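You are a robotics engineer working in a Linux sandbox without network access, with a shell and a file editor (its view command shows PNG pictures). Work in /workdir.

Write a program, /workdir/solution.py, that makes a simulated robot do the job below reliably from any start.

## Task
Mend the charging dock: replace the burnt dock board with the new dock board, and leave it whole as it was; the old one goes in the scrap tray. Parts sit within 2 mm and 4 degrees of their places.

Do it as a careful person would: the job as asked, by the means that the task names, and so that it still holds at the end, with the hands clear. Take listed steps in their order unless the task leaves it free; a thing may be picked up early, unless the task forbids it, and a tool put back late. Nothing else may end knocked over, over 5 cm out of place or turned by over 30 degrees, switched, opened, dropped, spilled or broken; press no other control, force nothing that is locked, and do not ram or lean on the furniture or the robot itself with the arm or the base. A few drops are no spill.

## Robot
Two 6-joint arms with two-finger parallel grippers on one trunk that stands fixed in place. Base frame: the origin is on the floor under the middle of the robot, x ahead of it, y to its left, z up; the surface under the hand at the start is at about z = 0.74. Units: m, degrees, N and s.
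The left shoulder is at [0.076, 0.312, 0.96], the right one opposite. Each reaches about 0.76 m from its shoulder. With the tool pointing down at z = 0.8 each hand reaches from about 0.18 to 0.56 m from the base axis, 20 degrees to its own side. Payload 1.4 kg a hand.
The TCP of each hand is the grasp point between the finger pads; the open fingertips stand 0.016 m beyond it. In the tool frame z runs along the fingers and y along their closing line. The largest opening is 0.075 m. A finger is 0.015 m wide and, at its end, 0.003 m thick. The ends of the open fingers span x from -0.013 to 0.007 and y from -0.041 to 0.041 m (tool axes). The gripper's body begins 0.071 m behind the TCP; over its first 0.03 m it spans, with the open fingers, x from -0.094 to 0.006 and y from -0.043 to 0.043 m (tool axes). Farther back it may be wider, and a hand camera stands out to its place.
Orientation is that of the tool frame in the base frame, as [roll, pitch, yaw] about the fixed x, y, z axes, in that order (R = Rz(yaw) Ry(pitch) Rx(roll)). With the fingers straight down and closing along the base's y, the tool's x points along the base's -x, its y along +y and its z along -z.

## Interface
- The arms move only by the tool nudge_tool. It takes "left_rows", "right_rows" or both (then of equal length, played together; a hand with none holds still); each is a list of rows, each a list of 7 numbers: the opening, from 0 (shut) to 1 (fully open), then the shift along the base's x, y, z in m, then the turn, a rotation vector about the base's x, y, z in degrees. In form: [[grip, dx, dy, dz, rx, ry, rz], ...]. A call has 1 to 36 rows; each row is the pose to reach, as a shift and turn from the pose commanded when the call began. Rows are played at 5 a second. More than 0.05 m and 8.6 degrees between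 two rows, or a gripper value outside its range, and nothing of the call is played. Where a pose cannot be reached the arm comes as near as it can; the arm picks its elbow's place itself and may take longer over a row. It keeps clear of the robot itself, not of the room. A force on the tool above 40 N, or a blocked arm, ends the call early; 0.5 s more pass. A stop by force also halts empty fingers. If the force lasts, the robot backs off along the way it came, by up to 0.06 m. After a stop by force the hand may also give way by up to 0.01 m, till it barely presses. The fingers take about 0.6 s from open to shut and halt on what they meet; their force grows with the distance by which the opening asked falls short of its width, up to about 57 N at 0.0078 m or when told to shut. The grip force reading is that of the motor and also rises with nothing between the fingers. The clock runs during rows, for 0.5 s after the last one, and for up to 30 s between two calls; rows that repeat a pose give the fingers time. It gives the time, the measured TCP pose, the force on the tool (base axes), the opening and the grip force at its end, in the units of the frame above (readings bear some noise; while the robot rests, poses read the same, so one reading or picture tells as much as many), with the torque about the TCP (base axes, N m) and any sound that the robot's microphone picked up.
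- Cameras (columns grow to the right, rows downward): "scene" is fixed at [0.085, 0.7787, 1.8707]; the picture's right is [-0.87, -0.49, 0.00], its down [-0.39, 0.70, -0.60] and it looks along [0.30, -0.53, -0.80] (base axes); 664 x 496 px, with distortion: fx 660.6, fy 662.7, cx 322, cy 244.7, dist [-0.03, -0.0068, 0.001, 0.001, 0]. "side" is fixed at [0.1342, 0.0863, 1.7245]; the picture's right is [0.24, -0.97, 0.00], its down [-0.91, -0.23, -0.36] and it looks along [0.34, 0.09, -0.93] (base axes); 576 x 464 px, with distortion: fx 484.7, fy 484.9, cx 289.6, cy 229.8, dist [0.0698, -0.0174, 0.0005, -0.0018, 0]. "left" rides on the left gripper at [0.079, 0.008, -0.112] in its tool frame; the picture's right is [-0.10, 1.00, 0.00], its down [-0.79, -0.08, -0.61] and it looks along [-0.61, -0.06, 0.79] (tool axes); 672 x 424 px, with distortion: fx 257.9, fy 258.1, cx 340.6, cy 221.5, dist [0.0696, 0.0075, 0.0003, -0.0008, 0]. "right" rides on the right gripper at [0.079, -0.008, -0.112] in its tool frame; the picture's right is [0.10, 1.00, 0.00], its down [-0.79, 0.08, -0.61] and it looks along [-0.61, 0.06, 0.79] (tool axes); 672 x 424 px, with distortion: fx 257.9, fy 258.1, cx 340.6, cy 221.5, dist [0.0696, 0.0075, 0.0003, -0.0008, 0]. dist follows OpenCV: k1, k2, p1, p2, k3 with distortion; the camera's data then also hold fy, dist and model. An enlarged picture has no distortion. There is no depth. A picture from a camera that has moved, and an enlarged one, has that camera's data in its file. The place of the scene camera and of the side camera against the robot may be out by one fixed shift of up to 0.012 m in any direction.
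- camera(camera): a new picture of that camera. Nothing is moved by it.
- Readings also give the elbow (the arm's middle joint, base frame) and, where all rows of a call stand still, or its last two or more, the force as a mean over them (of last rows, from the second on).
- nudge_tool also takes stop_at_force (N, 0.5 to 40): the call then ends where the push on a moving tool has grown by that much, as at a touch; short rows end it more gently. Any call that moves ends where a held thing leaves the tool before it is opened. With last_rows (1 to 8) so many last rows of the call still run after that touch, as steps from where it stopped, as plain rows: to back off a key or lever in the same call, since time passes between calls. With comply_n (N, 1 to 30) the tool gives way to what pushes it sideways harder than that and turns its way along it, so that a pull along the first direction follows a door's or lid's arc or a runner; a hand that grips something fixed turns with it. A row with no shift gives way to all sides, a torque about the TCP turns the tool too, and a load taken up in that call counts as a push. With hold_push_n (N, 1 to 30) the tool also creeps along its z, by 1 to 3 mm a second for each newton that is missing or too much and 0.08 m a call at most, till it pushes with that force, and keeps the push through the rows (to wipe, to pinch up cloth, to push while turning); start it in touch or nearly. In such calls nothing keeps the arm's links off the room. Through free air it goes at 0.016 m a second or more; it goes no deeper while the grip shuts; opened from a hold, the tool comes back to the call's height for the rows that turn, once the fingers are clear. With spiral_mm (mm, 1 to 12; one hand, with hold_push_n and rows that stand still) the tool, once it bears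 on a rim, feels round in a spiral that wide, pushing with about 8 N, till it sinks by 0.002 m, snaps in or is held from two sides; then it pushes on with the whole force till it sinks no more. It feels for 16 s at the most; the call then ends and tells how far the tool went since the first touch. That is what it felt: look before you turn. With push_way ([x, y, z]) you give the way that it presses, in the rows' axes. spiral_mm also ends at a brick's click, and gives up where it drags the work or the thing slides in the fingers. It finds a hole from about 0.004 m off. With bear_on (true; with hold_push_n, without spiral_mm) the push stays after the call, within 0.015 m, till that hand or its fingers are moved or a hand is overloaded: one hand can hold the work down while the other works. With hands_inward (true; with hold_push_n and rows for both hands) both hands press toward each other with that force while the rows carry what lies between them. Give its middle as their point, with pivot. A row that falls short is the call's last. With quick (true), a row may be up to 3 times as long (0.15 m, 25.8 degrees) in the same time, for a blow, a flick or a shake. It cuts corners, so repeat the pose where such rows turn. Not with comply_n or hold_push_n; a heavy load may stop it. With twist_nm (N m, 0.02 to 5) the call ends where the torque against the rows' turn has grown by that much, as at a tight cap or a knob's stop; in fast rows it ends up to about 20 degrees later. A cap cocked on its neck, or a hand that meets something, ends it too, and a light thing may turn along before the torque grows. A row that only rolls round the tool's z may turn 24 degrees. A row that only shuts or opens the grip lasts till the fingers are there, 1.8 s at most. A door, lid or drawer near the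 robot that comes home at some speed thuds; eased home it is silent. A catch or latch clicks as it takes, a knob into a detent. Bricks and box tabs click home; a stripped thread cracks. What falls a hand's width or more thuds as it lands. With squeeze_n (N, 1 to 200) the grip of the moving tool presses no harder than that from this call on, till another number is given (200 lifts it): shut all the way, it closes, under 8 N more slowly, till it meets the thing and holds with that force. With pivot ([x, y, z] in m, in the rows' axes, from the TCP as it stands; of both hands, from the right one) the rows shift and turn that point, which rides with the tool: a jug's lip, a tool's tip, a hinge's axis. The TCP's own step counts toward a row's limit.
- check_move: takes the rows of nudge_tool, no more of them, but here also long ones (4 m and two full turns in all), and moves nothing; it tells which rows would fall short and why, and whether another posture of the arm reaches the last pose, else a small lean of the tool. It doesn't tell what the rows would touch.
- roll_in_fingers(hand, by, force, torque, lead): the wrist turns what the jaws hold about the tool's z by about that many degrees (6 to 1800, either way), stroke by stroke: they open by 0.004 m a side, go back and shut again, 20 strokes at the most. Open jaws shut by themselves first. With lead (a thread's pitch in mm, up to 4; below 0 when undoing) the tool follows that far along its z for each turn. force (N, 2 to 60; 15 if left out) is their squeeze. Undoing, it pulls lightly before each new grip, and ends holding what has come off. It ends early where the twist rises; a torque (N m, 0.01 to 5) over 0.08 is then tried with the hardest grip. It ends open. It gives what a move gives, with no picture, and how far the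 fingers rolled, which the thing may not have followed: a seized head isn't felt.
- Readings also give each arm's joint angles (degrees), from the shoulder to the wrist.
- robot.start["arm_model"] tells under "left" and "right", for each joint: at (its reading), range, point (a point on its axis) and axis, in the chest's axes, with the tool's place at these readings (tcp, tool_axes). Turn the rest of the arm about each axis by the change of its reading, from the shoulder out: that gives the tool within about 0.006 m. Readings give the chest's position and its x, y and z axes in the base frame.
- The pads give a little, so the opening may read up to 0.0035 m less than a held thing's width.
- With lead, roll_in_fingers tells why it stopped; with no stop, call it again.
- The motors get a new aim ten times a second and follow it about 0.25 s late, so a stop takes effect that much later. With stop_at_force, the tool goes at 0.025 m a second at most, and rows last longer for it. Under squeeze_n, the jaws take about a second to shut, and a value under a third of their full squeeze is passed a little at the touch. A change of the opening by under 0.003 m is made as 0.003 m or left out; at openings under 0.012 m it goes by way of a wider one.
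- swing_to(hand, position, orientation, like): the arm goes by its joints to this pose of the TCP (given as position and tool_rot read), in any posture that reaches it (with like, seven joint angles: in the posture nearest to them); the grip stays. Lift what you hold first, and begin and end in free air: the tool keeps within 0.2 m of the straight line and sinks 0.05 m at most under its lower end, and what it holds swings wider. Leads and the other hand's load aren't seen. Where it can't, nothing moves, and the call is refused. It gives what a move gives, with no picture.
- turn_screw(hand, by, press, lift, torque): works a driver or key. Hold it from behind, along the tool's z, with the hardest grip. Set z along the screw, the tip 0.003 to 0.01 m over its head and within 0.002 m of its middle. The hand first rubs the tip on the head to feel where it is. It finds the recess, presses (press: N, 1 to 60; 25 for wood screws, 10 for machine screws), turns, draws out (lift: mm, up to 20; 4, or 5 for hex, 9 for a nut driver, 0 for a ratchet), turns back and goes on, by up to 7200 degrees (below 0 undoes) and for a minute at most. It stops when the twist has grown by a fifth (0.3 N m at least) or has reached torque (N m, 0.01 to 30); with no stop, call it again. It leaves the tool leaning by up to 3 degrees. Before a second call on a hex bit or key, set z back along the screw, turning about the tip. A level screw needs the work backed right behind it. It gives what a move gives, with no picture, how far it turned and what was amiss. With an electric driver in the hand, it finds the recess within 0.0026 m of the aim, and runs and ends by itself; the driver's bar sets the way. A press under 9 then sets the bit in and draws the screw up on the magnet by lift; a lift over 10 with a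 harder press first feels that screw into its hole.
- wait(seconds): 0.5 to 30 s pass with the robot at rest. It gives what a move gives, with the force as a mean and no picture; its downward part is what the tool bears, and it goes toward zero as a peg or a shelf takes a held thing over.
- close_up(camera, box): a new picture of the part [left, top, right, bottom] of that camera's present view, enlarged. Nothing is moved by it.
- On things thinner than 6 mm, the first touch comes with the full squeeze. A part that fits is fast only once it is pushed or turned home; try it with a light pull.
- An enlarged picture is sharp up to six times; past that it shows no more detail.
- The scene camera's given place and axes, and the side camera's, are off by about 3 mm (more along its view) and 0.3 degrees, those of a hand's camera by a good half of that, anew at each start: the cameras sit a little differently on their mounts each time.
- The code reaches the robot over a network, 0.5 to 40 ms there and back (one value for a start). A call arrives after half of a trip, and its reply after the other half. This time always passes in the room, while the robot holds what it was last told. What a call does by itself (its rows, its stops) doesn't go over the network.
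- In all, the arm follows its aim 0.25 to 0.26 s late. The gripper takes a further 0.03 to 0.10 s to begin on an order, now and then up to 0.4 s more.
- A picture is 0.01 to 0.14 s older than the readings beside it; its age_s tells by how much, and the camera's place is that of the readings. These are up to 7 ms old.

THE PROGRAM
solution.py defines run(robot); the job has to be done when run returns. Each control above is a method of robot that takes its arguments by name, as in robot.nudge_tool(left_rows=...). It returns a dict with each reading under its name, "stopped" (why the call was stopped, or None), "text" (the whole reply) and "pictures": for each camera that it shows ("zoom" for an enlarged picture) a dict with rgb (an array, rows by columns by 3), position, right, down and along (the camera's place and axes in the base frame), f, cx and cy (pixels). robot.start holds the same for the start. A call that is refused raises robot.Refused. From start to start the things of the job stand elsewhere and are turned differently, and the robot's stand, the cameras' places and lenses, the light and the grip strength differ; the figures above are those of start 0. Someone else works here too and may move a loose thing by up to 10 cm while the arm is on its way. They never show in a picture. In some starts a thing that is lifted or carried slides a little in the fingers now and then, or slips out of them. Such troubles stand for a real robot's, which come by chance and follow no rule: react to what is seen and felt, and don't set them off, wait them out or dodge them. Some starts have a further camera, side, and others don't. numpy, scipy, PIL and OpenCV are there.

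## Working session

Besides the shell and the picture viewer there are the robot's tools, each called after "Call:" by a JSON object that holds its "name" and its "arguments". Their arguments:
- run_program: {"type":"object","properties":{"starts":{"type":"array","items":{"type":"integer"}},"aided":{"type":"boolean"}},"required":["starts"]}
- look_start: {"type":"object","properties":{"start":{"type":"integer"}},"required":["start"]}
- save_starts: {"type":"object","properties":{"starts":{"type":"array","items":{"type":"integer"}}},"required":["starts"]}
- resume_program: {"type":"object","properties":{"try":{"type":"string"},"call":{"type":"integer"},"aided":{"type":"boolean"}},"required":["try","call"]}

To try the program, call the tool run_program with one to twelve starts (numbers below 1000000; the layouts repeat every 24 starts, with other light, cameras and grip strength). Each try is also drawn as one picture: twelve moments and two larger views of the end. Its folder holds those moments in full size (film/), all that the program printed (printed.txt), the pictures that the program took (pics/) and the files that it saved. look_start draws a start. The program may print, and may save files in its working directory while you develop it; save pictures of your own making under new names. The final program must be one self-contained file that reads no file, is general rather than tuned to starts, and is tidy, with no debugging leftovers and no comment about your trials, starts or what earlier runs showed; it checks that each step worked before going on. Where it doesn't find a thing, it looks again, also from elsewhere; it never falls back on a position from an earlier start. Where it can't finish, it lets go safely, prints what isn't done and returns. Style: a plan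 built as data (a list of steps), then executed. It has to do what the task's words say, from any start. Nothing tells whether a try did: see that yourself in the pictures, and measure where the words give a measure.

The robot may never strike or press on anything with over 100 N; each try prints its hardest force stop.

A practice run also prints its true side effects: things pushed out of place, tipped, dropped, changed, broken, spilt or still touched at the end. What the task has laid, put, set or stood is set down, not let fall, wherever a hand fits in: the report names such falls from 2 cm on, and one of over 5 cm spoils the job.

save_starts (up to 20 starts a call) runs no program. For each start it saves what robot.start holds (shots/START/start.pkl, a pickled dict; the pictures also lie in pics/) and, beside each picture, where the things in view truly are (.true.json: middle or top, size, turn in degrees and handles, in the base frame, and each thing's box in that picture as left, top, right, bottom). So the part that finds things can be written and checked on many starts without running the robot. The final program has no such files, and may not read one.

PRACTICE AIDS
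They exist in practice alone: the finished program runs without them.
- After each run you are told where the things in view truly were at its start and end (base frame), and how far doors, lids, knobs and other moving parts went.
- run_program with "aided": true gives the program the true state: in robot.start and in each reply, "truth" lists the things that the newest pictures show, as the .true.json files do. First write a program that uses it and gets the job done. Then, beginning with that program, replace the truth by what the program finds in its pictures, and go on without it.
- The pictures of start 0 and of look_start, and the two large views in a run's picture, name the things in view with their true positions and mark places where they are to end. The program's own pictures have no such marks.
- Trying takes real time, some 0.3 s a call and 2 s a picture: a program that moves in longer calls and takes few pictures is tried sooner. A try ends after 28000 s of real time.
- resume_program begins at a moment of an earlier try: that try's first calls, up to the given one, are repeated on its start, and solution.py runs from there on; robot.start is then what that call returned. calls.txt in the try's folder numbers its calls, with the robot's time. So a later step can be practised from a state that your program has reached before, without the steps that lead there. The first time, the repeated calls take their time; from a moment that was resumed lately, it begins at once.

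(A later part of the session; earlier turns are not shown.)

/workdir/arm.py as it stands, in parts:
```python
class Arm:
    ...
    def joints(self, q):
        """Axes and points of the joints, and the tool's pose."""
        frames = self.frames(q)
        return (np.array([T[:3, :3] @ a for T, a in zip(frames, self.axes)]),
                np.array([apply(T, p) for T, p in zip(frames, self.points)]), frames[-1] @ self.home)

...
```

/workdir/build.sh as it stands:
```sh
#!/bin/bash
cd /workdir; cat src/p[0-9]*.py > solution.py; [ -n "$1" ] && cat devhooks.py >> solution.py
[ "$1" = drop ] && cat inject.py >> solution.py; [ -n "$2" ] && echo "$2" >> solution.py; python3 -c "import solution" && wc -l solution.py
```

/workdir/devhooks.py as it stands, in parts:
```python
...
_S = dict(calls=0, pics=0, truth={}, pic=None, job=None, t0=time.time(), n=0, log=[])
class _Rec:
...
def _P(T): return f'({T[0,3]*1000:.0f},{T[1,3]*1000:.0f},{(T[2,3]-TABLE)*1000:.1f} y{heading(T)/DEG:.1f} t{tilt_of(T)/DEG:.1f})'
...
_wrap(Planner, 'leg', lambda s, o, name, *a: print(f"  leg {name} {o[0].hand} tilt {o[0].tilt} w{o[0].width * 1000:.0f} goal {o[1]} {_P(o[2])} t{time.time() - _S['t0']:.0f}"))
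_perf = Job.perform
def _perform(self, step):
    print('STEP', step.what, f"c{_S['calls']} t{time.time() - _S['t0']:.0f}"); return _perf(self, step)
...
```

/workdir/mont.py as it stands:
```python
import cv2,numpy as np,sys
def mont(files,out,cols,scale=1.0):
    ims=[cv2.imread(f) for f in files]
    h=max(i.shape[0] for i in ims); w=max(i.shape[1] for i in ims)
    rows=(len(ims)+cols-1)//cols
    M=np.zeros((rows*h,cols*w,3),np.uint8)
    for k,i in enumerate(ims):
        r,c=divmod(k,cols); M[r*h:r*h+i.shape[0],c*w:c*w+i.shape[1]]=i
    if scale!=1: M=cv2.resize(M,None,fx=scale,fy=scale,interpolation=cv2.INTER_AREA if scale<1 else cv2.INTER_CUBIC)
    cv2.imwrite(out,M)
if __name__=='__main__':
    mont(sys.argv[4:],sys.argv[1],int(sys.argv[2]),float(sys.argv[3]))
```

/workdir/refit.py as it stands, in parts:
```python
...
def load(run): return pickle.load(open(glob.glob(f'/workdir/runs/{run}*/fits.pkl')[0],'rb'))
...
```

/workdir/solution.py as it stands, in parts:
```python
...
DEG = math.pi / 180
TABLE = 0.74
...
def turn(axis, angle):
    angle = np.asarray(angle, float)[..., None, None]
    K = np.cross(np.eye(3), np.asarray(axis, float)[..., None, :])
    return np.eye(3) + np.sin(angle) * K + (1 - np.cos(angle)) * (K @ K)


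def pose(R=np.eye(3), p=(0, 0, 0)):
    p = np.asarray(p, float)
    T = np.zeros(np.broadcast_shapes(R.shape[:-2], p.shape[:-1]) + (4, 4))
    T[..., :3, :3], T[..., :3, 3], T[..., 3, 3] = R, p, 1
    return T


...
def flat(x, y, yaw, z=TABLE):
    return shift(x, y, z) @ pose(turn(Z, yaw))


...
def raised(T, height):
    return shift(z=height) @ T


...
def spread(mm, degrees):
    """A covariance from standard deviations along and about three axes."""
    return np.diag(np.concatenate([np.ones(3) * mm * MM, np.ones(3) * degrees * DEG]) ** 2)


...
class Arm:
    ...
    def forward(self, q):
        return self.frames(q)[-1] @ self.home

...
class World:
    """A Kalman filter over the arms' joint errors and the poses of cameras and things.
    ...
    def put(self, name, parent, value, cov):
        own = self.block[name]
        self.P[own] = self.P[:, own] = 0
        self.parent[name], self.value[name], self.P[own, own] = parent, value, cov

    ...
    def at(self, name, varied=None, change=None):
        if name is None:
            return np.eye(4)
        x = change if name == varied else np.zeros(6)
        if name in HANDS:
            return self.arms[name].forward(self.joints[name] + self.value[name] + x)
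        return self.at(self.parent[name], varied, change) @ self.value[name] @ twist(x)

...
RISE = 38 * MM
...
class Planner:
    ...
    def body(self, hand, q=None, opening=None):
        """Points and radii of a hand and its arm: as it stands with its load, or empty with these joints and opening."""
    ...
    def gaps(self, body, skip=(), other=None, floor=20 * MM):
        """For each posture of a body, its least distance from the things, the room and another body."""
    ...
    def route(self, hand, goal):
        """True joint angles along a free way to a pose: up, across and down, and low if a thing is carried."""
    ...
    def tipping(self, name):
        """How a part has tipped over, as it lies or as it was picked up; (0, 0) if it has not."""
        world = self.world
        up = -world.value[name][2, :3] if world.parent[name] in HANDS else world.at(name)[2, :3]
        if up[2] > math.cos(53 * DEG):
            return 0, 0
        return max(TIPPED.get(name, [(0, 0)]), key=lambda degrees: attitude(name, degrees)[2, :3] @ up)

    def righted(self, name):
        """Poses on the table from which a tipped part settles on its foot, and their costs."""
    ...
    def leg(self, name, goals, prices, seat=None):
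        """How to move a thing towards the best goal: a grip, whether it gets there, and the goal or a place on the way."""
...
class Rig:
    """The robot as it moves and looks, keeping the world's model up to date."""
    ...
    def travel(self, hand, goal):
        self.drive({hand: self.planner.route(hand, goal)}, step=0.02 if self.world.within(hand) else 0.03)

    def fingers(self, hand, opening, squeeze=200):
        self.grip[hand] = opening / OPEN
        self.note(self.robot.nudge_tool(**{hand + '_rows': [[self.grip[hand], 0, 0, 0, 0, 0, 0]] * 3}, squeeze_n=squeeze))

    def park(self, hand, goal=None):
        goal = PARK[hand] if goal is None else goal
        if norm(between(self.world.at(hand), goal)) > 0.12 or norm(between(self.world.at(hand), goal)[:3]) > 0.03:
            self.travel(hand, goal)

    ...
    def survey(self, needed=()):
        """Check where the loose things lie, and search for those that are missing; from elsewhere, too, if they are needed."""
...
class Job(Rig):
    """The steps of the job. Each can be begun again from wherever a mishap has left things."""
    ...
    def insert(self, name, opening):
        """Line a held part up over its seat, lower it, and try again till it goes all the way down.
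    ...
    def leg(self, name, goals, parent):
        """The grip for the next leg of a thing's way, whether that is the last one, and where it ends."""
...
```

```bash
cd /workdir && f=runs/025_start50/printed.txt; n=$(grep -n "STEP set the weight aside" $f | cut -d: -f1); sed -n "$n,+75p" $f | sed 's/ sd \[[^]]*\]//; s/  */ /g' | cut -c1-175 | grep -v "settle\|fingers"
```

```text
STEP set the weight aside c141 t239
 leg weight left tilt 0 w42 goal True (300,190,0.0 y-150.0 t0.0) t244
 travel c144 right (249,-329,229.8 y-155.2 t179.9) err [-0.7 0.8 -0.2]
 travel c146 left (419,-25,85.5 y-152.2 t179.5) err [-1. -0.3 -1.7]
 see#57 c147 left base ok q0.65 s1.00 c0.88 inn [-6.9 2.1 0.8 -0.3 0.7 0.8] (421,-27,-0.0 y-152.2 t0.0) err [ -7.9 -14.3 0.1] -2.2 tt0 
 see#58 c149 left weight ok q0.83 s0.94 c0.85 inn [-2.8 -0.6 -0.5 -0.1 0.3 0.3] (422,-27,11.4 y-152.0 t0.0) err [ -7.5 -13.9 0.4] -2.0 tt0 [-0.5 -0.2 -0. -0. 0. 0.2]
 see#59 c151 left weight ok q0.80 s0.95 c0.87 inn [ 0.4 -0.2 0.5 -0.1 0. -0. ] (422,-27,11.4 y-152.0 t0.0) err [ -7.5 -13.9 0.4] -2.0 tt0 [-0.5 -0.2 -0. -0. 0. 0.2]
 see#60 c153 left weight ok q0.82 s0.94 c0.88 inn [ 0.2 0.2 0.1 -0. 0. 0. ] (422,-27,11.4 y-152.0 t0.0) err [ -7.5 -13.9 0.4] -2.0 tt0 [-0.5 -0.2 -0. -0. 0. 0.2]
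DROP 3 weight over row 1 high 21
While trying to set the weight aside: a move was stopped (injected drop)
 travel c161 left (249,331,223.9 y154.9 t179.5) err [-1.1 0.7 -6.1]
 TRUTH side weight [429. -13. 755.] -150.0 0
 TRUTH scene weight [429. -13. 755.] -150.0 0
 examine #63 side weight n28 at (430,-5,0.0 y-154.3 t0.1) merit 1.19 q0.73 s0.96 c0.86 (424,-16,-1.2 y-150.2 t1.9)
 see#63 c164 side weight ok q0.73 s0.96 c0.86 inn [ -8. -8.4 -12.6 1.1 1.6 2. ] (422,-18,9.9 y-150.2 t1.9) err [-6.8 -5.5 -1.1] -0.2 tt0 [-5.5 -7.6 -1.5 1.1 1.5 2. ]
 find weight True in ['side', 'scene'] bar 0.95 t296
 leg weight left tilt 0 w42 goal True (300,190,0.0 y-150.0 t0.0) t306
 travel c168 left (423,-14,85.5 y-149.8 t178.2) err [ 2.1 3.6 -0.2]
 see#66 c169 left base ok q0.34 s1.00 c0.81 inn [ 0.1 -0.4 -1. 0.2 -0.2 0. ] (421,-28,-0.0 y-152.2 t0.0) err [ -8. -14.7 0.1] -2.2 tt0 
 see#67 c171 left weight ok q0.80 s0.91 c0.50 inn [ 7.4 7.6 2.1 -1. -1.4 -1.9] (420,-26,11.7 y-152.0 t0.2) err [ -8.7 -13.5 0.7] -2.0 tt0 [ 1. -0.8 0.3 -0. 0.2 0.1]
 see#68 c174 left weight ok q0.80 s0.93 c0.84 inn [ 0. 0.4 0.7 -0.1 -0.1 -0.1] (420,-27,11.8 y-152.0 t0.2) err [ -8.7 -13.6 0.8] -2.0 tt0 [ 1. -0.8 0.4 -0.1 0.1 0.1]
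 see#69 c176 left weight ok q0.79 s0.92 c0.86 inn [-0.2 0.4 0.3 -0.1 0. 0. ] (420,-27,11.8 y-152.0 t0.2) err [ -8.6 -13.7 0.8] -2.0 tt0 [ 1. -0.7 0.4 -0.2 0.1 0.1]
DROP 4 weight over row 1 high 21
While trying to set the weight aside: a move was stopped (injected drop)
 travel c184 left (248,331,224.3 y155.1 t179.5) err [-1.6 0.8 -5.7]
 TRUTH side weight [430. -12. 755.] -150.0 0
 TRUTH scene weight [430. -12. 755.] -150.0 0
 examine #72 side weight n28 at (428,-8,0.1 y-153.6 t0.0) merit 1.19 q0.73 s0.93 c0.85 (424,-18,0.1 y-150.1 t1.8)
 see#72 c187 side weight ok q0.73 s0.93 c0.85 inn [ -6.7 -6.9 -11.3 1. 1.5 2. ] (423,-20,10.0 y-150.1 t1.8) err [-7.5 -7.6 -1. ] -0.1 tt0 [-4.5 -6.2 -1.4 1. 1.5 2. ]
 find weight True in ['side', 'scene'] bar 0.95 t355
 leg weight left tilt 0 w42 goal True (300,190,0.0 y-150.0 t0.0) t362
 travel c191 left (422,-17,85.6 y-150.3 t178.6) err [ 0.8 1.6 -0.2]
 see#75 c192 left base ok q0.39 s1.00 c0.84 inn [ 0.6 -1.5 -0.5 -0.4 -0.1 -0. ] (422,-27,-0.0 y-152.1 t0.0) err [ -8.4 -14.2 0.1] -2.1 tt0 
 see#76 c195 left weight ok q0.82 s0.93 c0.60 inn [ 4.5 6.3 1.6 -0.6 -1.3 -1.9] (423,-22,10.9 y-150.2 t0.7) err [-7.5 -9.9 -0.1] -0.2 tt0 [-2. -3. -0.5 0.1 0.7 0.5]
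 see#77 c198 left weight ok q0.82 s0.90 c0.90 inn [-0.2 0.3 0.6 -0.6 -0.2 -0.1] (423,-22,11.0 y-150.2 t0.7) err [ -7.4 -10. 0. ] -0.2 tt0 [-2. -3. -0.4 -0.3 0.6 0.5]
 see#78 c200 left weight ok q0.82 s0.89 c0.88 inn [-0.7 -0.5 0.4 -0.3 -0.1 0.2] (423,-22,11.0 y-150.2 t0.8) err [ -7.3 -10. 0. ] -0.2 tt0 [-2.1 -3. -0.4 -0.4 0.6 0.5]
 !! 202 nudge_tool stopped in row 5 (left hand): the held thing left the tool; the commanded pose is now the measured one []
While trying to set the weight aside: a move was stopped (stopped in row 5 (left hand): the held thing left the tool; the commanded pose is now the measured one)
 leg weight left tilt 0 w42 goal True (320,190,0.0 y-150.0 t0.0) t397
 travel c210 left (319,191,40.5 y-150.1 t179.8) err [-1. 1.4 -2.4]
 see#83 c211 left weight ok q0.78 s0.70 c0.64 inn [ 0.1 4.9 -18.9 0.7 -5.2 -0.5] (321,187,4.1 y-150.4 t5.0) err [-8.5 -5.5 -3.9] -0.4 tt6 
 lower c214 weight [ 0.6 0. 3.3 0.1 0.1 -0.2] F[-0.4, 0.3, 4.8]
 bear c215 left 0 F[1.6, -0.2, 0.6] [314.6 191.7 779.9] w1.3
 see#84 c218 left weight ok q0.84 s1.00 c0.83 inn [-0.5 0.4 -3.2 -0.6 -5.3 0.3] (320,190,-2.2 y-149.8 t5.1) err [-7.7 -3.6 -7.2] -0.8 tt6 
 travel c219 left (250,329,229.9 y155.4 t179.6) err [-0.2 -0.6 -0.1]
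 leg weight left tilt 0 w42 goal True (320,190,0.0 y-150.0 t0.0) t419
 travel c223 left (328,194,74.2 y-149.6 t175.1) err [1.3 0.5 1. ]
 see#87 c224 left weight ok q0.75 s1.00 c0.85 inn [ 1.2 0.9 0.5 -0.2 0. -0.1] (321,190,-2.2 y-149.9 t5.0) err [-7.2 -3.8 -7.2] -0.9 tt6 
 see#88 c226 left weight ok q0.78 s1.00 c0.87 inn [ 1.1 -0.3 0.4 -0.3 -0.1 -0. ] (321,190,-2.0 y-150.0 t5.1) err [-6.9 -4.2 -7.1] -1.0 tt6 
 see#89 c228 left weight ok q0.75 s1.00 c0.86 inn [ 0.2 0. 1. -0.2 0.1 -0. ] (322,189,-1.8 y-150.0 t5.2) err [-5.6 -4.8 -6.8] -1.0 tt6 
```

```bash
cd /workdir && f=runs/025_start50/printed.txt; n=$(grep -n "see#78" $f | head -1 | cut -d: -f1); sed -n "$n,+22p" $f | sed 's/ sd \[[^]]*\]//; s/  */ /g' | cut -c1-175; sed -n '200,212p' runs/025_start50/calls.txt | cut -c1-200; f=runs/025_start42/printed.txt;  sed -n "323,385p" $f | sed 's/ sd \[[^]]*\]//; s/  */ /g' | cut -c1-165; python3 mont.py v/m.jpg 3 0.7 runs/025_start50/f078*.jpg runs/025_start50/f083*.jpg runs/025_start50/f084*.jpg 2>&1 | tail -1
```

```text
 see#78 c200 left weight ok q0.82 s0.89 c0.88 inn [-0.7 -0.5 0.4 -0.3 -0.1 0.2] (423,-22,11.0 y-150.2 t0.8) err [ -7.3 -10. 0. ] -0.2 tt0 [-2.1 -3. -0.4 -0.4 0.6 0.5]
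 fingers c201 left (0.0, 200) -> 41.4 57.7N
 !! 202 nudge_tool stopped in row 5 (left hand): the held thing left the tool; the commanded pose is now the measured one []
While trying to set the weight aside: a move was stopped (stopped in row 5 (left hand): the held thing left the tool; the commanded pose is now the measured one)
 settle c205 left (422,-23,60.7 y-150.5 t err [-1.3 0.2 -1.1] 0.4 F[1.8, -1.3, -2.9]
 leg weight left tilt 0 w42 goal True (320,190,0.0 y-150.0 t0.0) t397
 travel c210 left (319,191,40.5 y-150.1 t179.8) err [-1. 1.4 -2.4]
 see#83 c211 left weight ok q0.78 s0.70 c0.64 inn [ 0.1 4.9 -18.9 0.7 -5.2 -0.5] (321,187,4.1 y-150.4 t5.0) err [-8.5 -5.5 -3.9] -0.4 tt6 
 settle c213 left (314,192,41.9 y-149.3 t err [-0.8 -0.3 -0.5] 0.4 F[0.4, 0.2, -3.3]
 lower c214 weight [ 0.6 0. 3.3 0.1 0.1 -0.2] F[-0.4, 0.3, 4.8]
 bear c215 left 0 F[1.6, -0.2, 0.6] [314.6 191.7 779.9] w1.3
 fingers c216 left (0.06,) -> 60.3 0.1N
 settle c217 left (314,191,78.4 y-150.2 t err [-0.4 -1.1 1.3] 0.1 F[0.6, 0.2, -0.6]
 see#84 c218 left weight ok q0.84 s1.00 c0.83 inn [-0.5 0.4 -3.2 -0.6 -5.3 0.3] (320,190,-2.2 y-149.8 t5.1) err [-7.7 -3.6 -7.2] -0.8 tt6 
 travel c219 left (250,329,229.9 y155.4 t179.6) err [-0.2 -0.6 -0.1]
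 leg weight left tilt 0 w42 goal True (320,190,0.0 y-150.0 t0.0) t419
 fingers c222 left (0.06,) -> 60.3 0.1N
 travel c223 left (328,194,74.2 y-149.6 t175.1) err [1.3 0.5 1. ]
 see#87 c224 left weight ok q0.75 s1.00 c0.85 inn [ 1.2 0.9 0.5 -0.2 0. -0.1] (321,190,-2.2 y-149.9 t5.0) err [-7.2 -3.8 -7.2] -0.9 tt6 
 settle c225 left (325,192,52.6 y-149.7 t err [-0.7 -0.4 -0.7] 0.3 F[0.2, 0.1, 0.2]
 see#88 c226 left weight ok q0.78 s1.00 c0.87 inn [ 1.1 -0.3 0.4 -0.3 -0.1 -0. ] (321,190,-2.0 y-150.0 t5.1) err [-6.9 -4.2 -7.1] -1.0 tt6 
 settle c227 left (325,191,33.3 y-150.0 t err [ 0.8 -0.2 -0.3] 0.2 F[-1.8, 0.3, 0.7]
 see#89 c228 left weight ok q0.75 s1.00 c0.86 inn [ 0.2 0. 1. -0.2 0.1 -0. ] (322,189,-1.8 y-150.0 t5.2) err [-5.6 -4.8 -6.8] -1.0 tt6 
200 264.2 s camera
201 264.2 s camera
202 268.1 s nudge_tool
203 272.8 s nudge_tool
204 272.8 s close_up
205 274.6 s nudge_tool
206 275.3 s nudge_tool
207 275.4 s close_up
208 276.8 s nudge_tool
209 277.6 s nudge_tool
210 277.6 s close_up
211 279.0 s nudge_tool
212 279.0 s close_up
DROP 6 weight over row 2 high 40
While trying to seat the weight: a move was stopped (injected drop)
 travel c362 right (248,-330,223.6 y-154.9 t179.1) err [-1.8 -0.1 -6.4]
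 TRUTH side weight [368. -29. 752.] -47.0 23
 TRUTH scene weight [368. -29. 752.] -47.0 23
 examine #133 scene weight n30 at (365,-36,0.0 y-44.6 t0.0) merit 1.18 q0.75 s1.00 c0.81 (370,-31,8.8 y-46.1 t21.6)
 see#133 c365 scene weight ok q0.75 s1.00 c0.81 inn [-5.8 -5.8 -6.8 3.6 5.2 -0.8] (373,-27,13.4 y-46.0 t21.7) err [6.3 2.6 5.1] 1.0 tt23 
 find weight True in ['side', 'scene'] bar 0.95 t646
 leg weight left tilt 8 w42 goal True (375,-82,11.4 y-46.0 t0.0) t652
 fingers c368 left (0.06,) -> 60.0 0.1N
 travel c369 left (391,-8,86.1 y136.7 t156.8) err [-1.5 -0.4 1.5]
 see#136 c370 left weight ok q0.78 s1.00 c0.91 inn [-5.6 -0.7 -7.1 -1.4 1.3 0.5] (372,-29,11.6 y-46.2 t21.9) err [5.5 1.5 3.3] 0.8 tt23 
 settle c372 left (388,-12,62.7 y137.0 t err [ 0.4 1.4 -1.4] 0.5 F[-3.0, 0.8, 0.0]
 see#137 c373 left weight ok q0.80 s1.00 c0.90 inn [ 0.2 1.1 0.4 -0.5 0.1 0.1] (373,-28,11.8 y-46.2 t21.9) err [5.6 1.7 3.5] 0.8 tt23 
 settle c374 left (382,-19,46.2 y136.6 t err [-0. -0.4 0.5] 0.2 F[1.5, -1.1, -0.3]
 see#138 c375 left weight ok q0.80 s1.00 c0.89 inn [ 0.3 -2.4 -0.1 -0.3 0. -0.2] (372,-28,11.7 y-46.2 t22.0) err [5.6 1.6 3.4] 0.8 tt23 
 settle c377 left (379,-22,31.4 y136.9 t err [2.2 0.8 2.4] 0.3 F[-0.5, 2.0, 1.7]
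 see#139 c378 left weight ok q0.79 s1.00 c0.88 inn [-0.1 -0.8 -0.6 -0. 0. -0. ] (372,-28,11.7 y-46.2 t22.0) err [5.5 1.6 3.4] 0.8 tt23 
 settle c381 left (380,-22,31.2 y137.1 t err [2.9 0.9 2.2] 0.5 F[1.9, 1.7, 5.3]
 fingers c382 left (0.0, 200) -> 41.2 57.3N
 settle c384 left (375,-23,35.5 y136.7 t err [-2.2 0.2 -4.8] 0.7 F[0.1, -1.0, -3.3]
 settle c386 left (377,-23,51.9 y136.9 t err [-0.7 0.5 -0.4] 0.1 F[1.6, -0.4, -2.5]
 settle c387 left (377,-23,67.8 y136.8 t err [-0.8 0.5 -0.5] 0.3 F[0.0, -0.6, -2.0]
 see#140 c388 left weight ok q0.75 s0.85 c0.77 inn [-0. -0.2 -0.3 0.5 0.2 -0.5] (371,-28,49.0 y-46.7 t21.6) err [7.4 2.9 4.8] 0.3 tt23 
 leg weight left tilt 8 w42 goal True (375,-82,11.4 y-46.0 t0.0) t671
 travel c389 left (387,-99,72.8 y134.3 t171.0) err [-1.8 -2.7 3.1]
 see#141 c390 left weight ok q0.72 s0.85 c0.75 inn [-0.2 -0. 0. 0.1 0. -0. ] (387,-99,52.6 y-46.1 t0.6) err [9. 3.2 7.5] 0.9 tt1 [20.7 -3.2 41.2 -0.3 -0.5 -0.2]
 see#141 c390 left base ok q0.47 s0.63 c0.58 inn [ 6.1 6.2 2.6 0.4 -1.7 -0.1] (375,-81,-0.0 y-46.1 t0.0) err [2.9 4.1 0.1] 0.9 tt0 
 settle c392 left (377,-81,66.9 y134.5 t err [ 1.8 -0.3 1.4] 0.4 F[-1.3, 0.6, -2.9]
 see#142 c393 left weight ok q0.72 s0.84 c0.77 inn [ 0. -0. 0. -0.1 -0. 0. ] (377,-81,46.8 y-45.9 t0.4) err [1.6 3.6 4.8] 1.1 tt1 [ 1.5 0.9 35.4 -0.4 -0.1 0.1]
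 see#142 c393 left base ok q0.47 s0.31 c0.52 inn [ 0.8 -0.6 -0.7 0.1 -0.4 0. ] (375,-81,-0.0 y-46.1 t0.0) err [2.8 4.1 0.1] 0.9 tt0 
 settle c394 left (375,-80,57.2 y134.8 t err [ 0.1 0.5 -0.4] 0.5 F[1.3, -2.2, -1.9]
 see#143 c395 left weight ok q0.75 s0.85 c0.79 inn [ 0.1 0. -0. 0. 0. 0. ] (375,-80,37.0 y-45.6 t0.1) err [-0.1 2.6 6. ] 0.4 tt1 [-0.3 0.4 25.6 0. 0.1 0.5]
 see#143 c395 left base ok q0.49 s0.35 c0.53 inn [ 0.5 -1.7 -0.7 0.2 0.1 -0. ] (375,-81,-0.0 y-46.0 t0.0) err [2.8 4. 0.1] 1.0 tt0 
 settle c399 left (375,-82,48.7 y134.1 t err [ 0.1 -1.2 -1. ] 0.4 F[1.0, -1.5, -2.2]
 see#144 c400 left weight ok q0.75 s0.85 c0.77 inn [-0. 0. 0. -0.1 0.1 -0. ] (375,-82,28.5 y-46.3 t0.3) err [0.9 3.8 6.5] 0.7 tt1 [ 1. -0.8 17.1 -0. -0.3 -0.3]
 see#144 c400 left base ok q0.52 s0.38 c0.52 inn [ 0.4 -0.3 0.4 0.3 -0.3 -0.2] (375,-81,-0.0 y-46.0 t0.0) err [2.8 4. 0.1] 1.0 tt0 
 settle c404 left (375,-81,47.8 y134.3 t err [ 0.2 -0.5 -1.8] 0.2 F[-1.1, 1.0, -2.7]
 see#145 c405 left weight ok q0.76 s0.85 c0.78 inn [ 0. 0. 0. -0. 0. 0.] (375,-82,27.6 y-46.1 t0.2) err [3. 6.5 5.6] 0.9 tt1 [ 0.5 -0.2 16.2 -0.2 -0. -0.1]
 see#145 c405 left base ok q0.52 s0.39 c0.50 inn [ 0.5 -0.1 0.2 -0. -0.2 0.3] (375,-81,-0.0 y-46.0 t0.0) err [2.8 4. 0.1] 1.0 tt0 
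DROP 7 weight over row 2 high 16
While trying to seat the weight: a move was stopped (injected drop)
 travel c410 left (247,335,216.4 y155.1 t178.8) err [ -2.5 5.4 -13.6]
 TRUTH side weight [246. 341. 926.] -26.0 4
 TRUTH scene weight [246. 341. 926.] -26.0 4
 examine #148 scene weight n28 at (366,-67,0.0 y-44.5 t0.0) merit 0.95 q0.60 s1.00 c0.65 (365,-73,25.6 y-70.8 t43.3)
 examine #149 side weight n28 at (369,-86,0.0 y135.2 t0.0) merit 0.00
 examine #150 side weight n2 at (236,460,0.0 y-26.2 t0.0) merit 0.78 q0.54 s0.42 c0.44 (236,455,-0.8 y-24.2 t8.0)
 examine #151 side weight n28 at (355,-37,0.0 y-133.2 t0.0) merit 0.00
 see#151 c416 scene weight ok q0.60 s1.00 c0.65 inn [ 2.6 2.7 1.3 -3.5 10.4 -6.9] (365,-73,25.2 y-70.8 t43.3) err [ 116.7 -416.3 -157.9] -44.8 tt4 [-12.5 -2.2 13.8 4
 find weight True in ['side', 'scene'] bar 0.95 t748
 leg weight right tilt 0 w42 goal True (375,-81,11.4 y-46.0 t0.0) t754
 fingers c419 right (0.06,) -> 60.4 0.0N
 travel c420 right (327,-111,81.2 y-70.6 t136.5) err [-0.2 -2.4 0.4]
 see#154 c421 right base NO q0.26 s0.96 c0.53 inn [-13.6 2.7 -1.2 0.3 1. 1.2] (375,-81,-0.0 y-46.0 t0.0) err [ 7.9 -3.9 0.1] -0.0 tt0 
While trying to seat the weight: the base is not seen where it should be
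 travel c424 right (249,-331,230.3 y-154.9 t179.9) err [-0.8 -1. 0.3]
 examine #157 side base n2 at (367,-73,0.0 y134.0 t0.0) merit 0.00
 examine #158 scene base n2 at (367,-81,0.0 y-44.0 t0.0) merit 0.00
 examine #159 scene base n2 at (351,-37,-0.0 y-116.0 t0.0) merit 0.00
 examine #160 scene base n2 at (203,-381,-0.0 y-76.2 t0.0) merit 0.00
 find base False in ['side', 'scene'] bar 0.0 t779
 examine #163 side base n2 at (367,-73,0.0 y134.0 t0.0) merit 0.00
```

```bash
cd /workdir && f=runs/025_start47/printed.txt; n=$(grep -n "DROP" $f | head -1 | cut -d: -f1); sed -n "$n,+70p" $f | sed 's/ sd \[[^]]*\]//; s/  */ /g' | cut -c1-165; ls runs/025_start47 | grep -v "^f[0-9]"; ls runs/025_start47/film | head -20
```

```text
DROP 1 base away row 2 high 23
While trying to bring the dock within reach of both hands: a move was stopped (injected drop)
 travel c44 left (246,331,219.7 y155.1 t178.6) err [ -3.9 0.6 -10.3]
 examine #27 scene base n2 at (489,153,-0.0 y-101.6 t0.0) merit 1.26 q0.76 s1.00 c0.93 (489,151,-4.8 y-102.0 t0.1)
 see#27 c47 scene base ok q0.76 s1.00 c0.93 inn [ 2.7 0.6 -4.8 -0.1 0. -0.4] (488,154,-0.0 y-102.0 t0.0) err [-5. 10.4 0.1] -0.0 tt0 
 find base True in ['side', 'scene'] bar 0.0 t79
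 leg base left tilt 8 w56 goal True (430,190,0.0 y-60.0 t0.0) t99
 fingers c52 left (0.075,) -> 74.9 0.1N
 travel c53 left (499,154,122.2 y167.9 t171.9) err [2.2 1.2 1.2]
 see#32 c54 left base ok q0.72 s1.00 c0.94 inn [ 0.1 0.4 0.1 -0. -0.1 0.1] (488,154,-0.0 y-102.0 t0.0) err [-4.9 10.4 0.1] 0.0 tt0 
 settle c56 left (497,152,99.9 y167.9 t err [-0.1 -0.9 -1.1] 0.2 F[-2.3, 0.9, -0.3]
 see#33 c57 left base ok q0.78 s1.00 c0.93 inn [ 0.1 -0. 0.3 0. 0. -0.1] (488,154,-0.0 y-102.0 t0.0) err [-4.9 10.4 0.1] -0.0 tt0 
 settle c58 left (497,153,82.0 y167.9 t err [0.1 0.1 1. ] 0.1 F[0.7, -0.4, -0.4]
 see#34 c59 left base ok q0.79 s1.00 c0.94 inn [-1.1 0.1 0.1 -0. -0. 0.1] (488,154,-0.0 y-102.0 t0.0) err [-4.9 10.4 0.1] -0.0 tt0 
 settle c60 left (497,153,63.0 y167.9 t err [-0.1 0.2 0. ] 0.2 F[-0.6, -0.2, 0.3]
 see#35 c61 left base ok q0.77 s0.97 c0.89 inn [-0.5 -0.4 -0.4 -0. 0. 0. ] (488,154,-0.0 y-102.0 t0.0) err [-4.9 10.4 0.1] -0.0 tt0 
 fingers c62 left (0.0, 200) -> 55.3 50.5N
 settle c63 left (498,152,72.8 y168.0 t err [ 1.5 -1.3 0.1] 0.2 F[-1.0, -0.2, -4.2]
 settle c64 left (498,153,85.4 y168.0 t err [ 1.3 -0.3 0.7] 0.3 F[3.7, -0.7, -3.0]
 settle c65 left (497,152,99.0 y167.8 t err [-0.1 -0.9 -1.6] 0.3 F[0.5, -0.2, -3.5]
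 see#36 c66 left base ok q0.75 s0.94 c0.83 inn [-0.6 0. -0. 0.1 -0.1 0.1] (488,154,36.3 y-102.0 t0.4) err [-4.7 10.9 1.5] -0.0 tt0 
 leg base left tilt 8 w56 goal True (430,190,0.0 y-60.0 t0.0) t116
 travel c67 left (438,193,88.5 y-150.5 t172.1) err [ 0.5 -1.4 0.8]
 see#37 c68 left base ok q0.71 s0.94 c0.80 inn [ 0. 0. -0.1 -0. 0. -0. ] (431,189,25.7 y-60.3 t0.0) err [-6.5 8.6 1.9] -0.3 tt0 
 settle c69 left (438,194,69.5 y-150.2 t err [ 0.6 -0.7 0.8] 0.3 F[1.7, -0.5, -3.1]
 lower c70 base [-0.6 -0.1 0.4 -0. -0.1 0.1] F[0.8, -0.7, -0.4]
 bear c71 left 0 F[-0.2, -0.5, 0.3] [436.6 195.4 802.9] w55.3
 fingers c72 left (0.075,) -> 74.9 0.0N
 settle c73 left (434,196,99.9 y-150.1 t err [-0.4 0.6 0.9] 0.2 F[-0.7, 0.5, -0.3]
 see#38 c74 left base ok q0.71 s1.00 c0.88 inn [ 0.6 -0. 0.4 -0.2 0. -0. ] (430,191,0.0 y-60.0 t0.0) err [-5.8 10.1 0.2] 0.0 tt0 
STEP pull the cover off c74 t128
 travel c77 left (250,331,230.7 y155.3 t179.7) err [0.2 0.7 0.7]
 fingers c78 right (0.0,) -> 0.0 38.9N
 travel c79 right (369,161,100.2 y-60.0 t135.2) err [ 1.6 -0.1 0.6]
 see#41 c80 right base ok q0.80 s0.88 c0.75 inn [ 9.7 0.8 5.6 -1. 0.2 0.7] (431,188,0.0 y-59.2 t0.0) err [-4.9 7.4 0.2] 0.8 tt0 
 travel c81 right (250,-329,229.8 y-154.9 t179.6) err [ 0.4 0.7 -0.2]
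 fingers c82 left (0.075,) -> 74.9 0.0N
 travel c83 left (442,194,120.6 y-149.5 t179.8) err [1.5 0.3 0.4]
 see#42 c84 left base ok q0.64 s1.00 c0.92 inn [ 1. -1.4 -0.2 -0.1 -0.1 -0.2] (431,188,0.0 y-59.2 t0.0) err [-5.1 7.5 0.2] 0.8 tt0 
 settle c85 left (440,194,100.7 y-149.2 t err [ 0.1 -0.1 0.5] 0.1 F[-0.3, 0.7, 0.0]
 see#43 c86 left cover ok q0.73 s0.81 c0.94 inn [-0.1 0. -0.4 0.1 0. -0. ] (431,189,10.2 y-59.2 t0.0) err [-5.3 7.5 0. ] 0.8 tt0 [-0. -0. -0. 0. -0. -0.]
 settle c87 left (439,194,80.5 y-149.2 t err [-0.5 -0. 0.3] 0.1 F[-2.1, 0.6, 0.7]
 see#44 c88 left cover ok q0.76 s0.78 c0.89 inn [ 0.1 0.1 -0.4 0.1 -0. -0. ] (431,189,10.2 y-59.2 t0.0) err [-5.4 7.6 0. ] 0.8 tt0 [-0. -0. -0. 0. -0. -0.]
 settle c89 left (439,194,63.0 y-149.2 t err [-0.1 0.4 0.8] 0.2 F[-0.5, 0.4, 0.4]
 see#45 c90 left cover ok q0.76 s0.76 c0.83 inn [-0.6 -0.4 0.2 -0. 0.1 -0. ] (431,189,10.2 y-59.2 t0.0) err [-5.3 7.5 0. ] 0.8 tt0 [-0. -0. -0. 0.1 -0. -0. ]
 fingers c91 left (0.0, 200) -> 54.9 50.8N
 travel c93 right (369,158,86.1 y-59.1 t135.2) err [0.1 0.1 1.4]
 see#46 c94 right base ok q0.72 s0.67 c0.59 inn [ 3.2 1. 0.6 -0.2 0. -0.3] (431,189,0.0 y-59.1 t0.0) err [-5.1 7.6 0.2] 0.9 tt0 
 settle c96 right (368,158,68.9 y-58.8 t err [-0.3 0.8 -0.7] 0.4 F[0.8, -1.0, 0.5]
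 see#47 c97 right base ok q0.67 s0.61 c0.60 inn [-2.4 -1.6 -1.1 -0.1 0.1 0.2] (431,189,0.0 y-59.1 t0.0) err [-5.1 7.6 0.2] 0.9 tt0 
 settle c98 right (398,176,58.5 y-59.4 t err [-0.4 0.2 -0.1] 0.3 F[-0.9, -1.1, 0.3]
 see#48 c99 right base ok q0.69 s0.61 c0.60 inn [ 1.7 0.4 -0.1 -0.2 -0.1 -0.2] (431,188,0.0 y-59.3 t0.0) err [-5.3 7.4 0.2] 0.7 tt0 
 settle c100 right (413,183,53.7 y-59.5 t err [ 0.5 -0.2 0.1] 0.3 F[-0.2, -1.7, -0.7]
 see#49 c101 right base ok q0.69 s0.58 c0.60 inn [-0. -0.1 -0.8 -0.1 -0.1 -0.1] (431,189,0.0 y-59.3 t0.0) err [-5.1 7.7 0.2] 0.7 tt0 
 settle c102 right (419,188,50.0 y-59.0 t err [ 0.1 0.2 -0.6] 0.3 F[-0.7, -1.1, -0.3]
 see#50 c103 right base ok q0.68 s0.58 c0.59 inn [-0. 0.4 -0.2 0.1 -0.2 -0. ] (431,189,0.0 y-59.3 t0.0) err [-5. 7.9 0.2] 0.7 tt0 
 settle c104 right (420,189,51.2 y-59.4 t err [0.3 0.6 0.6] 0.3 F[0.3, 0.1, 0.3]
 bear c107 right 4 F[1.0, 1.3, 3.4] [419.8 190.3 780.8] w0.0
 see#51 c108 right base ok q0.65 s0.56 c0.59 inn [-1. -1.3 -0.9 -0.2 0. 0.1] (431,189,0.0 y-59.2 t0.0) err [-5. 7.9 0.2] 0.8 tt0 
 bear c109 left -3.0 F[-0.1, 0.7, -1.4] [439.9 193.7 802.4] w54.9 right 5.0 F[-2.3, -2.4, 4.8] [421.1 190.1 780.4] w0.0
 bear c110 left -4.5 F[-1.4, 0.0, -4.2] [438.8 193.4 802.7] w54.9 right 6.5 F[0.4, -0.2, 6.9] [420.6 190.4 780. ] w0.0
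 bear c111 left -6.0 F[-1.3, -0.2, -5.3] [439.5 194.3 803. ] w54.9 right 8.0 F[0.5, -0.3, 6.8] [420.6 190.3 779.6] w0.0
 bear c112 left -7.5 F[-2.0, 1.1, -6.7] [439.3 193.4 803.2] w54.9 right 9.5 F[-1.4, -2.6, 10.1] [420.1 190.4 778.8] w0.0
 !! 113 nudge_tool None ['heard: pop']
 bear c113 left -9.0 F[-3.6, 0.1, -8.2] [441.5 193.8 807.9] w54.9 right 11.0 F[-0.3, -0.6, 8.9] [420.9 190. 778.6] w0.0
 bear c114 left 0 F[-0.4, 0.4, 0.3] [440.9 194.2 806.9] w54.9 right 0 F[0.0, -2.6, 0.5] [423.5 190.2 781.9] w0.0
 settle c115 right (419,187,51.7 y-59.4 t err [ 0. -1.4 -2.1] 0.4 F[1.7, 3.0, 1.4]
 settle c116 right (413,185,55.4 y-59.4 t err [ 0.6 0.6 -1.5] 0.2 F[0.6, 1.4, -0.8]
 settle c117 right (399,177,62.0 y-59.2 t err [0.3 0.7 0.2] 0.1 F[1.3, 1.0, -1.1]
 settle c118 right (368,158,72.8 y-59.2 t err [-0.3 0.3 0. ] 0.1 F[0.7, 1.5, -0.3]
 travel c120 right (250,-330,231.2 y-154.9 t179.5) err [-0.2 -0.1 1.2]
calls.txt
case01.pkl
case02.pkl
case03.pkl
case04.pkl
case05.pkl
case06.pkl
film
film.png
fits.pkl
pics
printed.txt
solution.py
00_0s.png
01_105s.png
02_235s.png
03_416s.png
04_566s.png
05_701s.png
06_773s.png
07_838s.png
08_885s.png
09_929s.png
10_944s.png
11_959s.png
```

```bash
cd /workdir && f=runs/025_start47/printed.txt; grep -n "DROP\|While\|leg \|TRUTH side" $f | sed 's/  */ /g' | cut -c1-130 | sed -n 5,40p; n=$(grep -n "met something" $f | head -1 | cut -d: -f1); sed -n "$((n-8)),+12p" $f | sed 's/ sd \[[^]]*\]//; s/  */ /g' | cut -c1-165;
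```

```text
65: leg base left tilt 8 w56 goal True (430,190,0.0 y-60.0 t0.0) t116
120: leg cover left tilt 0 w56 goal True (320,350,0.0 y-60.0 t0.0) t227
130: leg weight left tilt 0 w42 goal True (260,170,0.0 y-90.0 t0.0) t246
145: leg weight left tilt 0 w42 goal True (260,170,0.0 y-90.0 t0.0) t268
155: leg burnt board left tilt 0 w16 goal False (400,-70,0.0 y120.0 t0.0) t301
168:DROP 2 burnt board over row 1 high 22
169:While trying to put the burnt board in the scrap tray: a move was stopped (injected drop)
171: TRUTH side burnt board [437. 180. 759.] -60.0 0
179: leg burnt board left tilt 0 w10 goal False (400,-70,0.0 y-150.0 t0.0) t432
194: leg burnt board left tilt 0 w10 goal False (420,-30,0.0 y30.0 t0.0) t457
195:DROP 3 burnt board over row 8 high 39
196:While trying to put the burnt board in the scrap tray: a move was stopped (injected drop)
198: TRUTH side burnt board [492. 122. 762.] -33.0 17
203: leg burnt board right tilt 39 w16 goal True (567,-166,4.0 y-137.9 t0.1) t513
218: leg burnt board right tilt 39 w16 goal True (570,-164,4.0 y-137.7 t0.1) t534
229: leg new board left tilt 0 w10 goal True (430,186,4.4 y-60.2 t0.0) t554
245: leg new board left tilt 0 w10 goal True (431,185,4.4 y-60.2 t0.0) t572
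252:DROP 4 new board over row 2 high 35
253:While trying to seat the new board: a move was stopped (injected drop)
255: leg new board left tilt 0 w10 goal True (431,185,4.4 y-60.3 t0.0) t595
262:DROP 5 new board over row 2 high 34
263:While trying to seat the new board: a move was stopped (injected drop)
265: TRUTH side new board [436. 180. 759.] -60.0 0
273: leg new board left tilt 0 w16 goal True (431,185,4.4 y-60.3 t0.0) t711
288: leg new board left tilt 0 w16 goal True (431,185,4.4 y-60.2 t0.0) t726
311: leg weight left tilt 0 w42 goal True (431,185,11.4 y-60.2 t0.0) t745
326: leg weight left tilt 0 w42 goal True (430,185,11.4 y-60.2 t0.0) t760
345:DROP 6 weight over row 3 high 17
346:While trying to seat the weight: a move was stopped (injected drop)
348: leg weight left tilt 0 w42 goal True (430,185,11.4 y-60.3 t0.0) t794
349:DROP 7 weight over row 1 high 32
350:While trying to seat the weight: a move was stopped (injected drop)
352: TRUTH side weight [448. 181. 762.] -56.0 13
357: leg weight left tilt 0 w42 goal True (430,186,11.4 y-60.3 t0.0) t819
372: leg weight left tilt 0 w42 goal True (429,186,11.4 y-60.4 t0.0) t835
453:While trying to seat the weight: the weight does not go into its seat
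 travel c630 left (251,329,230.5 y155.2 t179.7) err [ 0.7 -0.8 0.5]
 TRUTH side cover [314. 342. 763.] 30.0 106
 TRUTH scene cover [314. 342. 763.] 30.0 106
 examine #248 scene cover n4 at (324,320,31.3 y30.0 t106.0) merit 1.17 q0.68 s1.00 c0.92 (324,321,30.9 y29.9 t105.6)
 see#248 c633 scene cover ok q0.68 s1.00 c0.92 inn [-0.2 -0. 1.3 0.4 0.1 -0.1] (324,321,30.4 y29.9 t105.6) err [-5.2 4.5 -0.9] -0.1 tt106 
 find cover True in ['side', 'scene'] bar 0.95 t1127
 leg cover left tilt 0 w56 goal True (301,349,7.1 y30.0 t14.1) t1128
 fingers c634 left (0.075,) -> 74.9 0.1N
While trying to seat the cover: the left hand has met something
 travel c638 left (249,330,230.2 y154.9 t179.8) err [-0.5 0.2 0.2]
 leg cover left tilt 0 w56 goal True (301,349,7.1 y30.0 t14.1) t1140
 fingers c643 left (0.075,) -> 74.9 0.0N
While trying to seat the cover: the left hand has met something
```

View /workdir/runs/025_start47/film/08_885s.png

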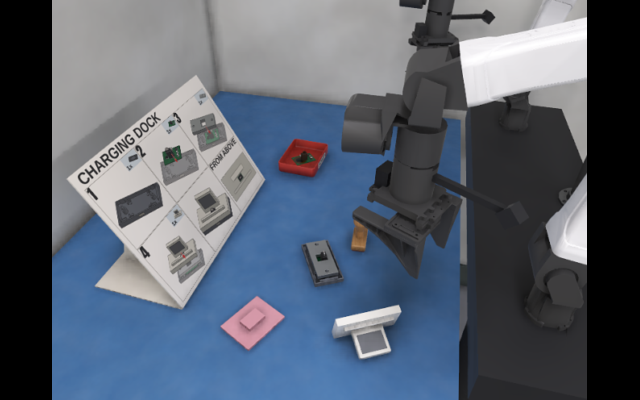

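```bash
cd /workdir && f=runs/025_start47/printed.txt; sed -n 372,453p $f | grep -v "settle\|base ok" | sed 's/ sd \[[^]]*\]//; s/  */ /g; s/inn \[[^]]*\]//' | cut -c1-150 | tail -12; ./build.sh >/dev/null; cat > t25.py <<'E'
import pickle, sys
from solution import *
np.set_printoptions(precision=1, suppress=True, linewidth=200)
c = pickle.load(open('runs/025_start47/case06.pkl','rb'))
w = World(c['start']); w.P, w.value, w.parent, w.joints, w.opening = c['P'], c['value'], c['parent'], c['joints'], c['opening']
print(c['name'], w.parent)
T = flat(.324,.321,29.9*DEG, TABLE+.0304) @ pose(turn(X,-105.6*DEG))
w.put('cover', None, T, spread(1,1))
p = Planner(w); print(p.tipping('cover'))
poses, prices = p.righted('cover')
g, last, place = p.leg('cover', poses, prices)
print(g.hand, g.width, last, T @ g.pose)
w.opening['left']=.075
goal = raised(T @ g.pose, RISE+.02)
path = p.route('left', goal)
print('limits', w.arms['left'].limits/DEG, 'err', w.value['left']/DEG)
for q in path[::2].tolist()+[path[-1]]:
    q=np.array(q); B=p.body('left', q); F=w.arms['left'].forward(q)
    print(q/DEG, F[:3,3]*1000, 'z', F[:3,2], p.gaps(B,(),p.body('right'),0)*1000)
E
python3 t25.py; sed -n '632,640p' runs/025_start47/calls.txt
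```

```text
 bear c444 left 4.2 F[0.6, 1.3, 5.0] [429.4 185.7 786.9] w41.6
 see#181 c445 left weight ok q0.74 s0.83 c0.76  (429,187,28.8 y-61.2 t0.3) err [-9. 4.7 -1.2] -0.2 tt1 [ 0. 0.1 17.4 0.3 -0.1 -0.1]
 travel c448 left (439,168,66.8 y118.8 t179.7) err [-0.1 0.3 -0.7]
 see#182 c449 left weight ok q0.66 s0.84 c0.74  (438,169,48.1 y-61.3 t0.5) err [-8.5 6.2 0.1] -0.3 tt1 [19.9 -0.1 36.7 -0.3 -0.4 -0.2]
 see#183 c451 left weight ok q0.70 s0.83 c0.76  (429,186,45.4 y-60.9 t0.1) err [-7.6 5.9 0.4] 0.1 tt0 [ 0.8 -0.3 34. -0. -0.1 0.2]
 see#184 c453 left weight ok q0.67 s0.82 c0.77  (429,187,37.7 y-61.1 t0.2) err [-9.2 5.5 -1.3] -0.1 tt0 [-0.5 -0.1 26.3 -0.2 0.1 0.1]
 see#185 c456 left weight ok q0.73 s0.84 c0.76  (429,188,29.9 y-61.2 t0.2) err [-9.2 5.6 -1.1] -0.2 tt1 [-0.3 -0. 18.5 0.1 0.1 0. ]
 see#186 c460 left weight ok q0.73 s0.84 c0.76  (429,187,29.8 y-61.3 t0.1) err [-8.8 5.3 -0.2] -0.3 tt1 [ 0.1 0. 18.4 0.1 -0.1 -0. ]
 lower c461 weight [ 0.8 0.1 16.2 0.3 -0.2 0.1] F[-0.2, -0.4, 11.1]
 bear c462 left 4.2 F[-0.1, 0.3, 4.2] [429.4 185.1 787.2] w41.6
 see#187 c463 left weight ok q0.74 s0.82 c0.76  (429,186,28.8 y-61.3 t0.3) err [-8.9 4. -1.2] -0.3 tt1 [ 1.2 -0.7 17.4 0.3 -0.1 -0. ]
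While trying to seat the weight: the weight does not go into its seat
cover {'left': None, 'right': None, 'side camera': None, 'scene camera': None, 'left camera': 'left', 'right camera': 'right', 'burnt board': 'tray', 'weight': 'base', 'cover': None, 'leaflet': None, 'tray': None, 'rest': None, 'stamp': None, 'base': None, 'new board': 'base'}
(-106, 0)
left 0.055600000000000004 True [[-0.3  0.9  0.4  0.3]
 [ 0.6  0.5 -0.6  0.4]
 [-0.7  0.  -0.7  0.8]
 [ 0.   0.   0.   1. ]]
limits [[-148.  173.]
 [ -88.  118.]
 [   2.  175.]
 [ -88.   88.]
 [   2.  178.]
 [-118.  118.]] err [-1.5  2.4 -4.3  4.6 -0.7 -2.9]
[ -5.2  -8.  116.6  71.7  86.5 -32.6] [254.4 331.3 958.9] z [ 0.  -0.1 -1. ] 106.71598401107859
[ -9.8  -5.8 119.6  67.2  80.2 -42.5] [261.7 335.9 936.2] z [ 0.  -0.2 -1. ] 95.12145863612552
[-14.5  -3.6 122.6  62.8  73.8 -52.5] [268.7 340.6 914.4] z [ 0.  -0.3 -1. ] 86.73933360601998
[-19.1  -1.3 125.7  58.3  67.4 -62.5] [275.4 345.2 893.9] z [ 0.1 -0.4 -0.9] 80.12407683504478
[-23.7   2.2 129.3  51.9  60.9 -72.4] [284.7 350.3 867.7] z [ 0.1 -0.5 -0.9] 53.7373894179374
[-28.2   5.9 133.   45.3  54.4 -82.4] [292.3 355.1 844.1] z [ 0.2 -0.5 -0.8] 33.21563113587769
[-32.8   9.5 136.6  38.7  47.9 -92.4] [298.2 359.6 824.3] z [ 0.3 -0.6 -0.7] 21.033839029615333
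[-35.1  11.3 138.5  35.5  44.6 -97.4] [300.6 361.7 816. ] z [ 0.4 -0.6 -0.7] 17.400745168877332
632 809.4 s nudge_tool
633 810.2 s nudge_tool
634 810.9 s nudge_tool
635 812.2 s nudge_tool
636 813.3 s nudge_tool
637 814.1 s nudge_tool
638 815.0 s nudge_tool
639 815.7 s nudge_tool
640 817.1 s nudge_tool
```

```bash
cd /workdir && python3 - <<'E'
import sys; sys.path.insert(0,'/workdir'); from ed import *
sub('devhooks.py', "_perf = Job.perform\n", """_drive = Rig.drive
def _drive2(self, paths, *a, **k):
    try: _drive(self, paths, *a, **k)
    except Mishap:
        for h in paths: print(f"  drive failed c{_S['calls']} {h} {_P(self.world.at(h))} F{self.readings[h + '_wrist_force']} q {self.world.joints[h] / DEG} lead {self.lead[h] / DEG} w{self.world.opening[h] * 1000:.1f}")
        raise
Rig.drive = _drive2
_perf = Job.perform
""")
E
./build.sh dev; cat >> solution.py <<'E'
def run(robot):
    j = Job(_Rec(robot)); w = j.world
    j.survey(); j.park('right'); j.park('left'); j.fingers('left', .075)
    goal = w.arms['left'].forward(np.radians([-35.1, 11.3, 138.5, 35.5, 44.6, -97.4]) - np.radians([-1.5, 2.4, -4.3, 4.6, -0.7, -2.9]))
    for g in (raised(goal, .03), goal):
        try: j.travel('left', g)
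        except Mishap as e: print(e)
        print(j.readings['text']); robot.camera(camera='scene')
E
```

```text
2081 solution.py
```

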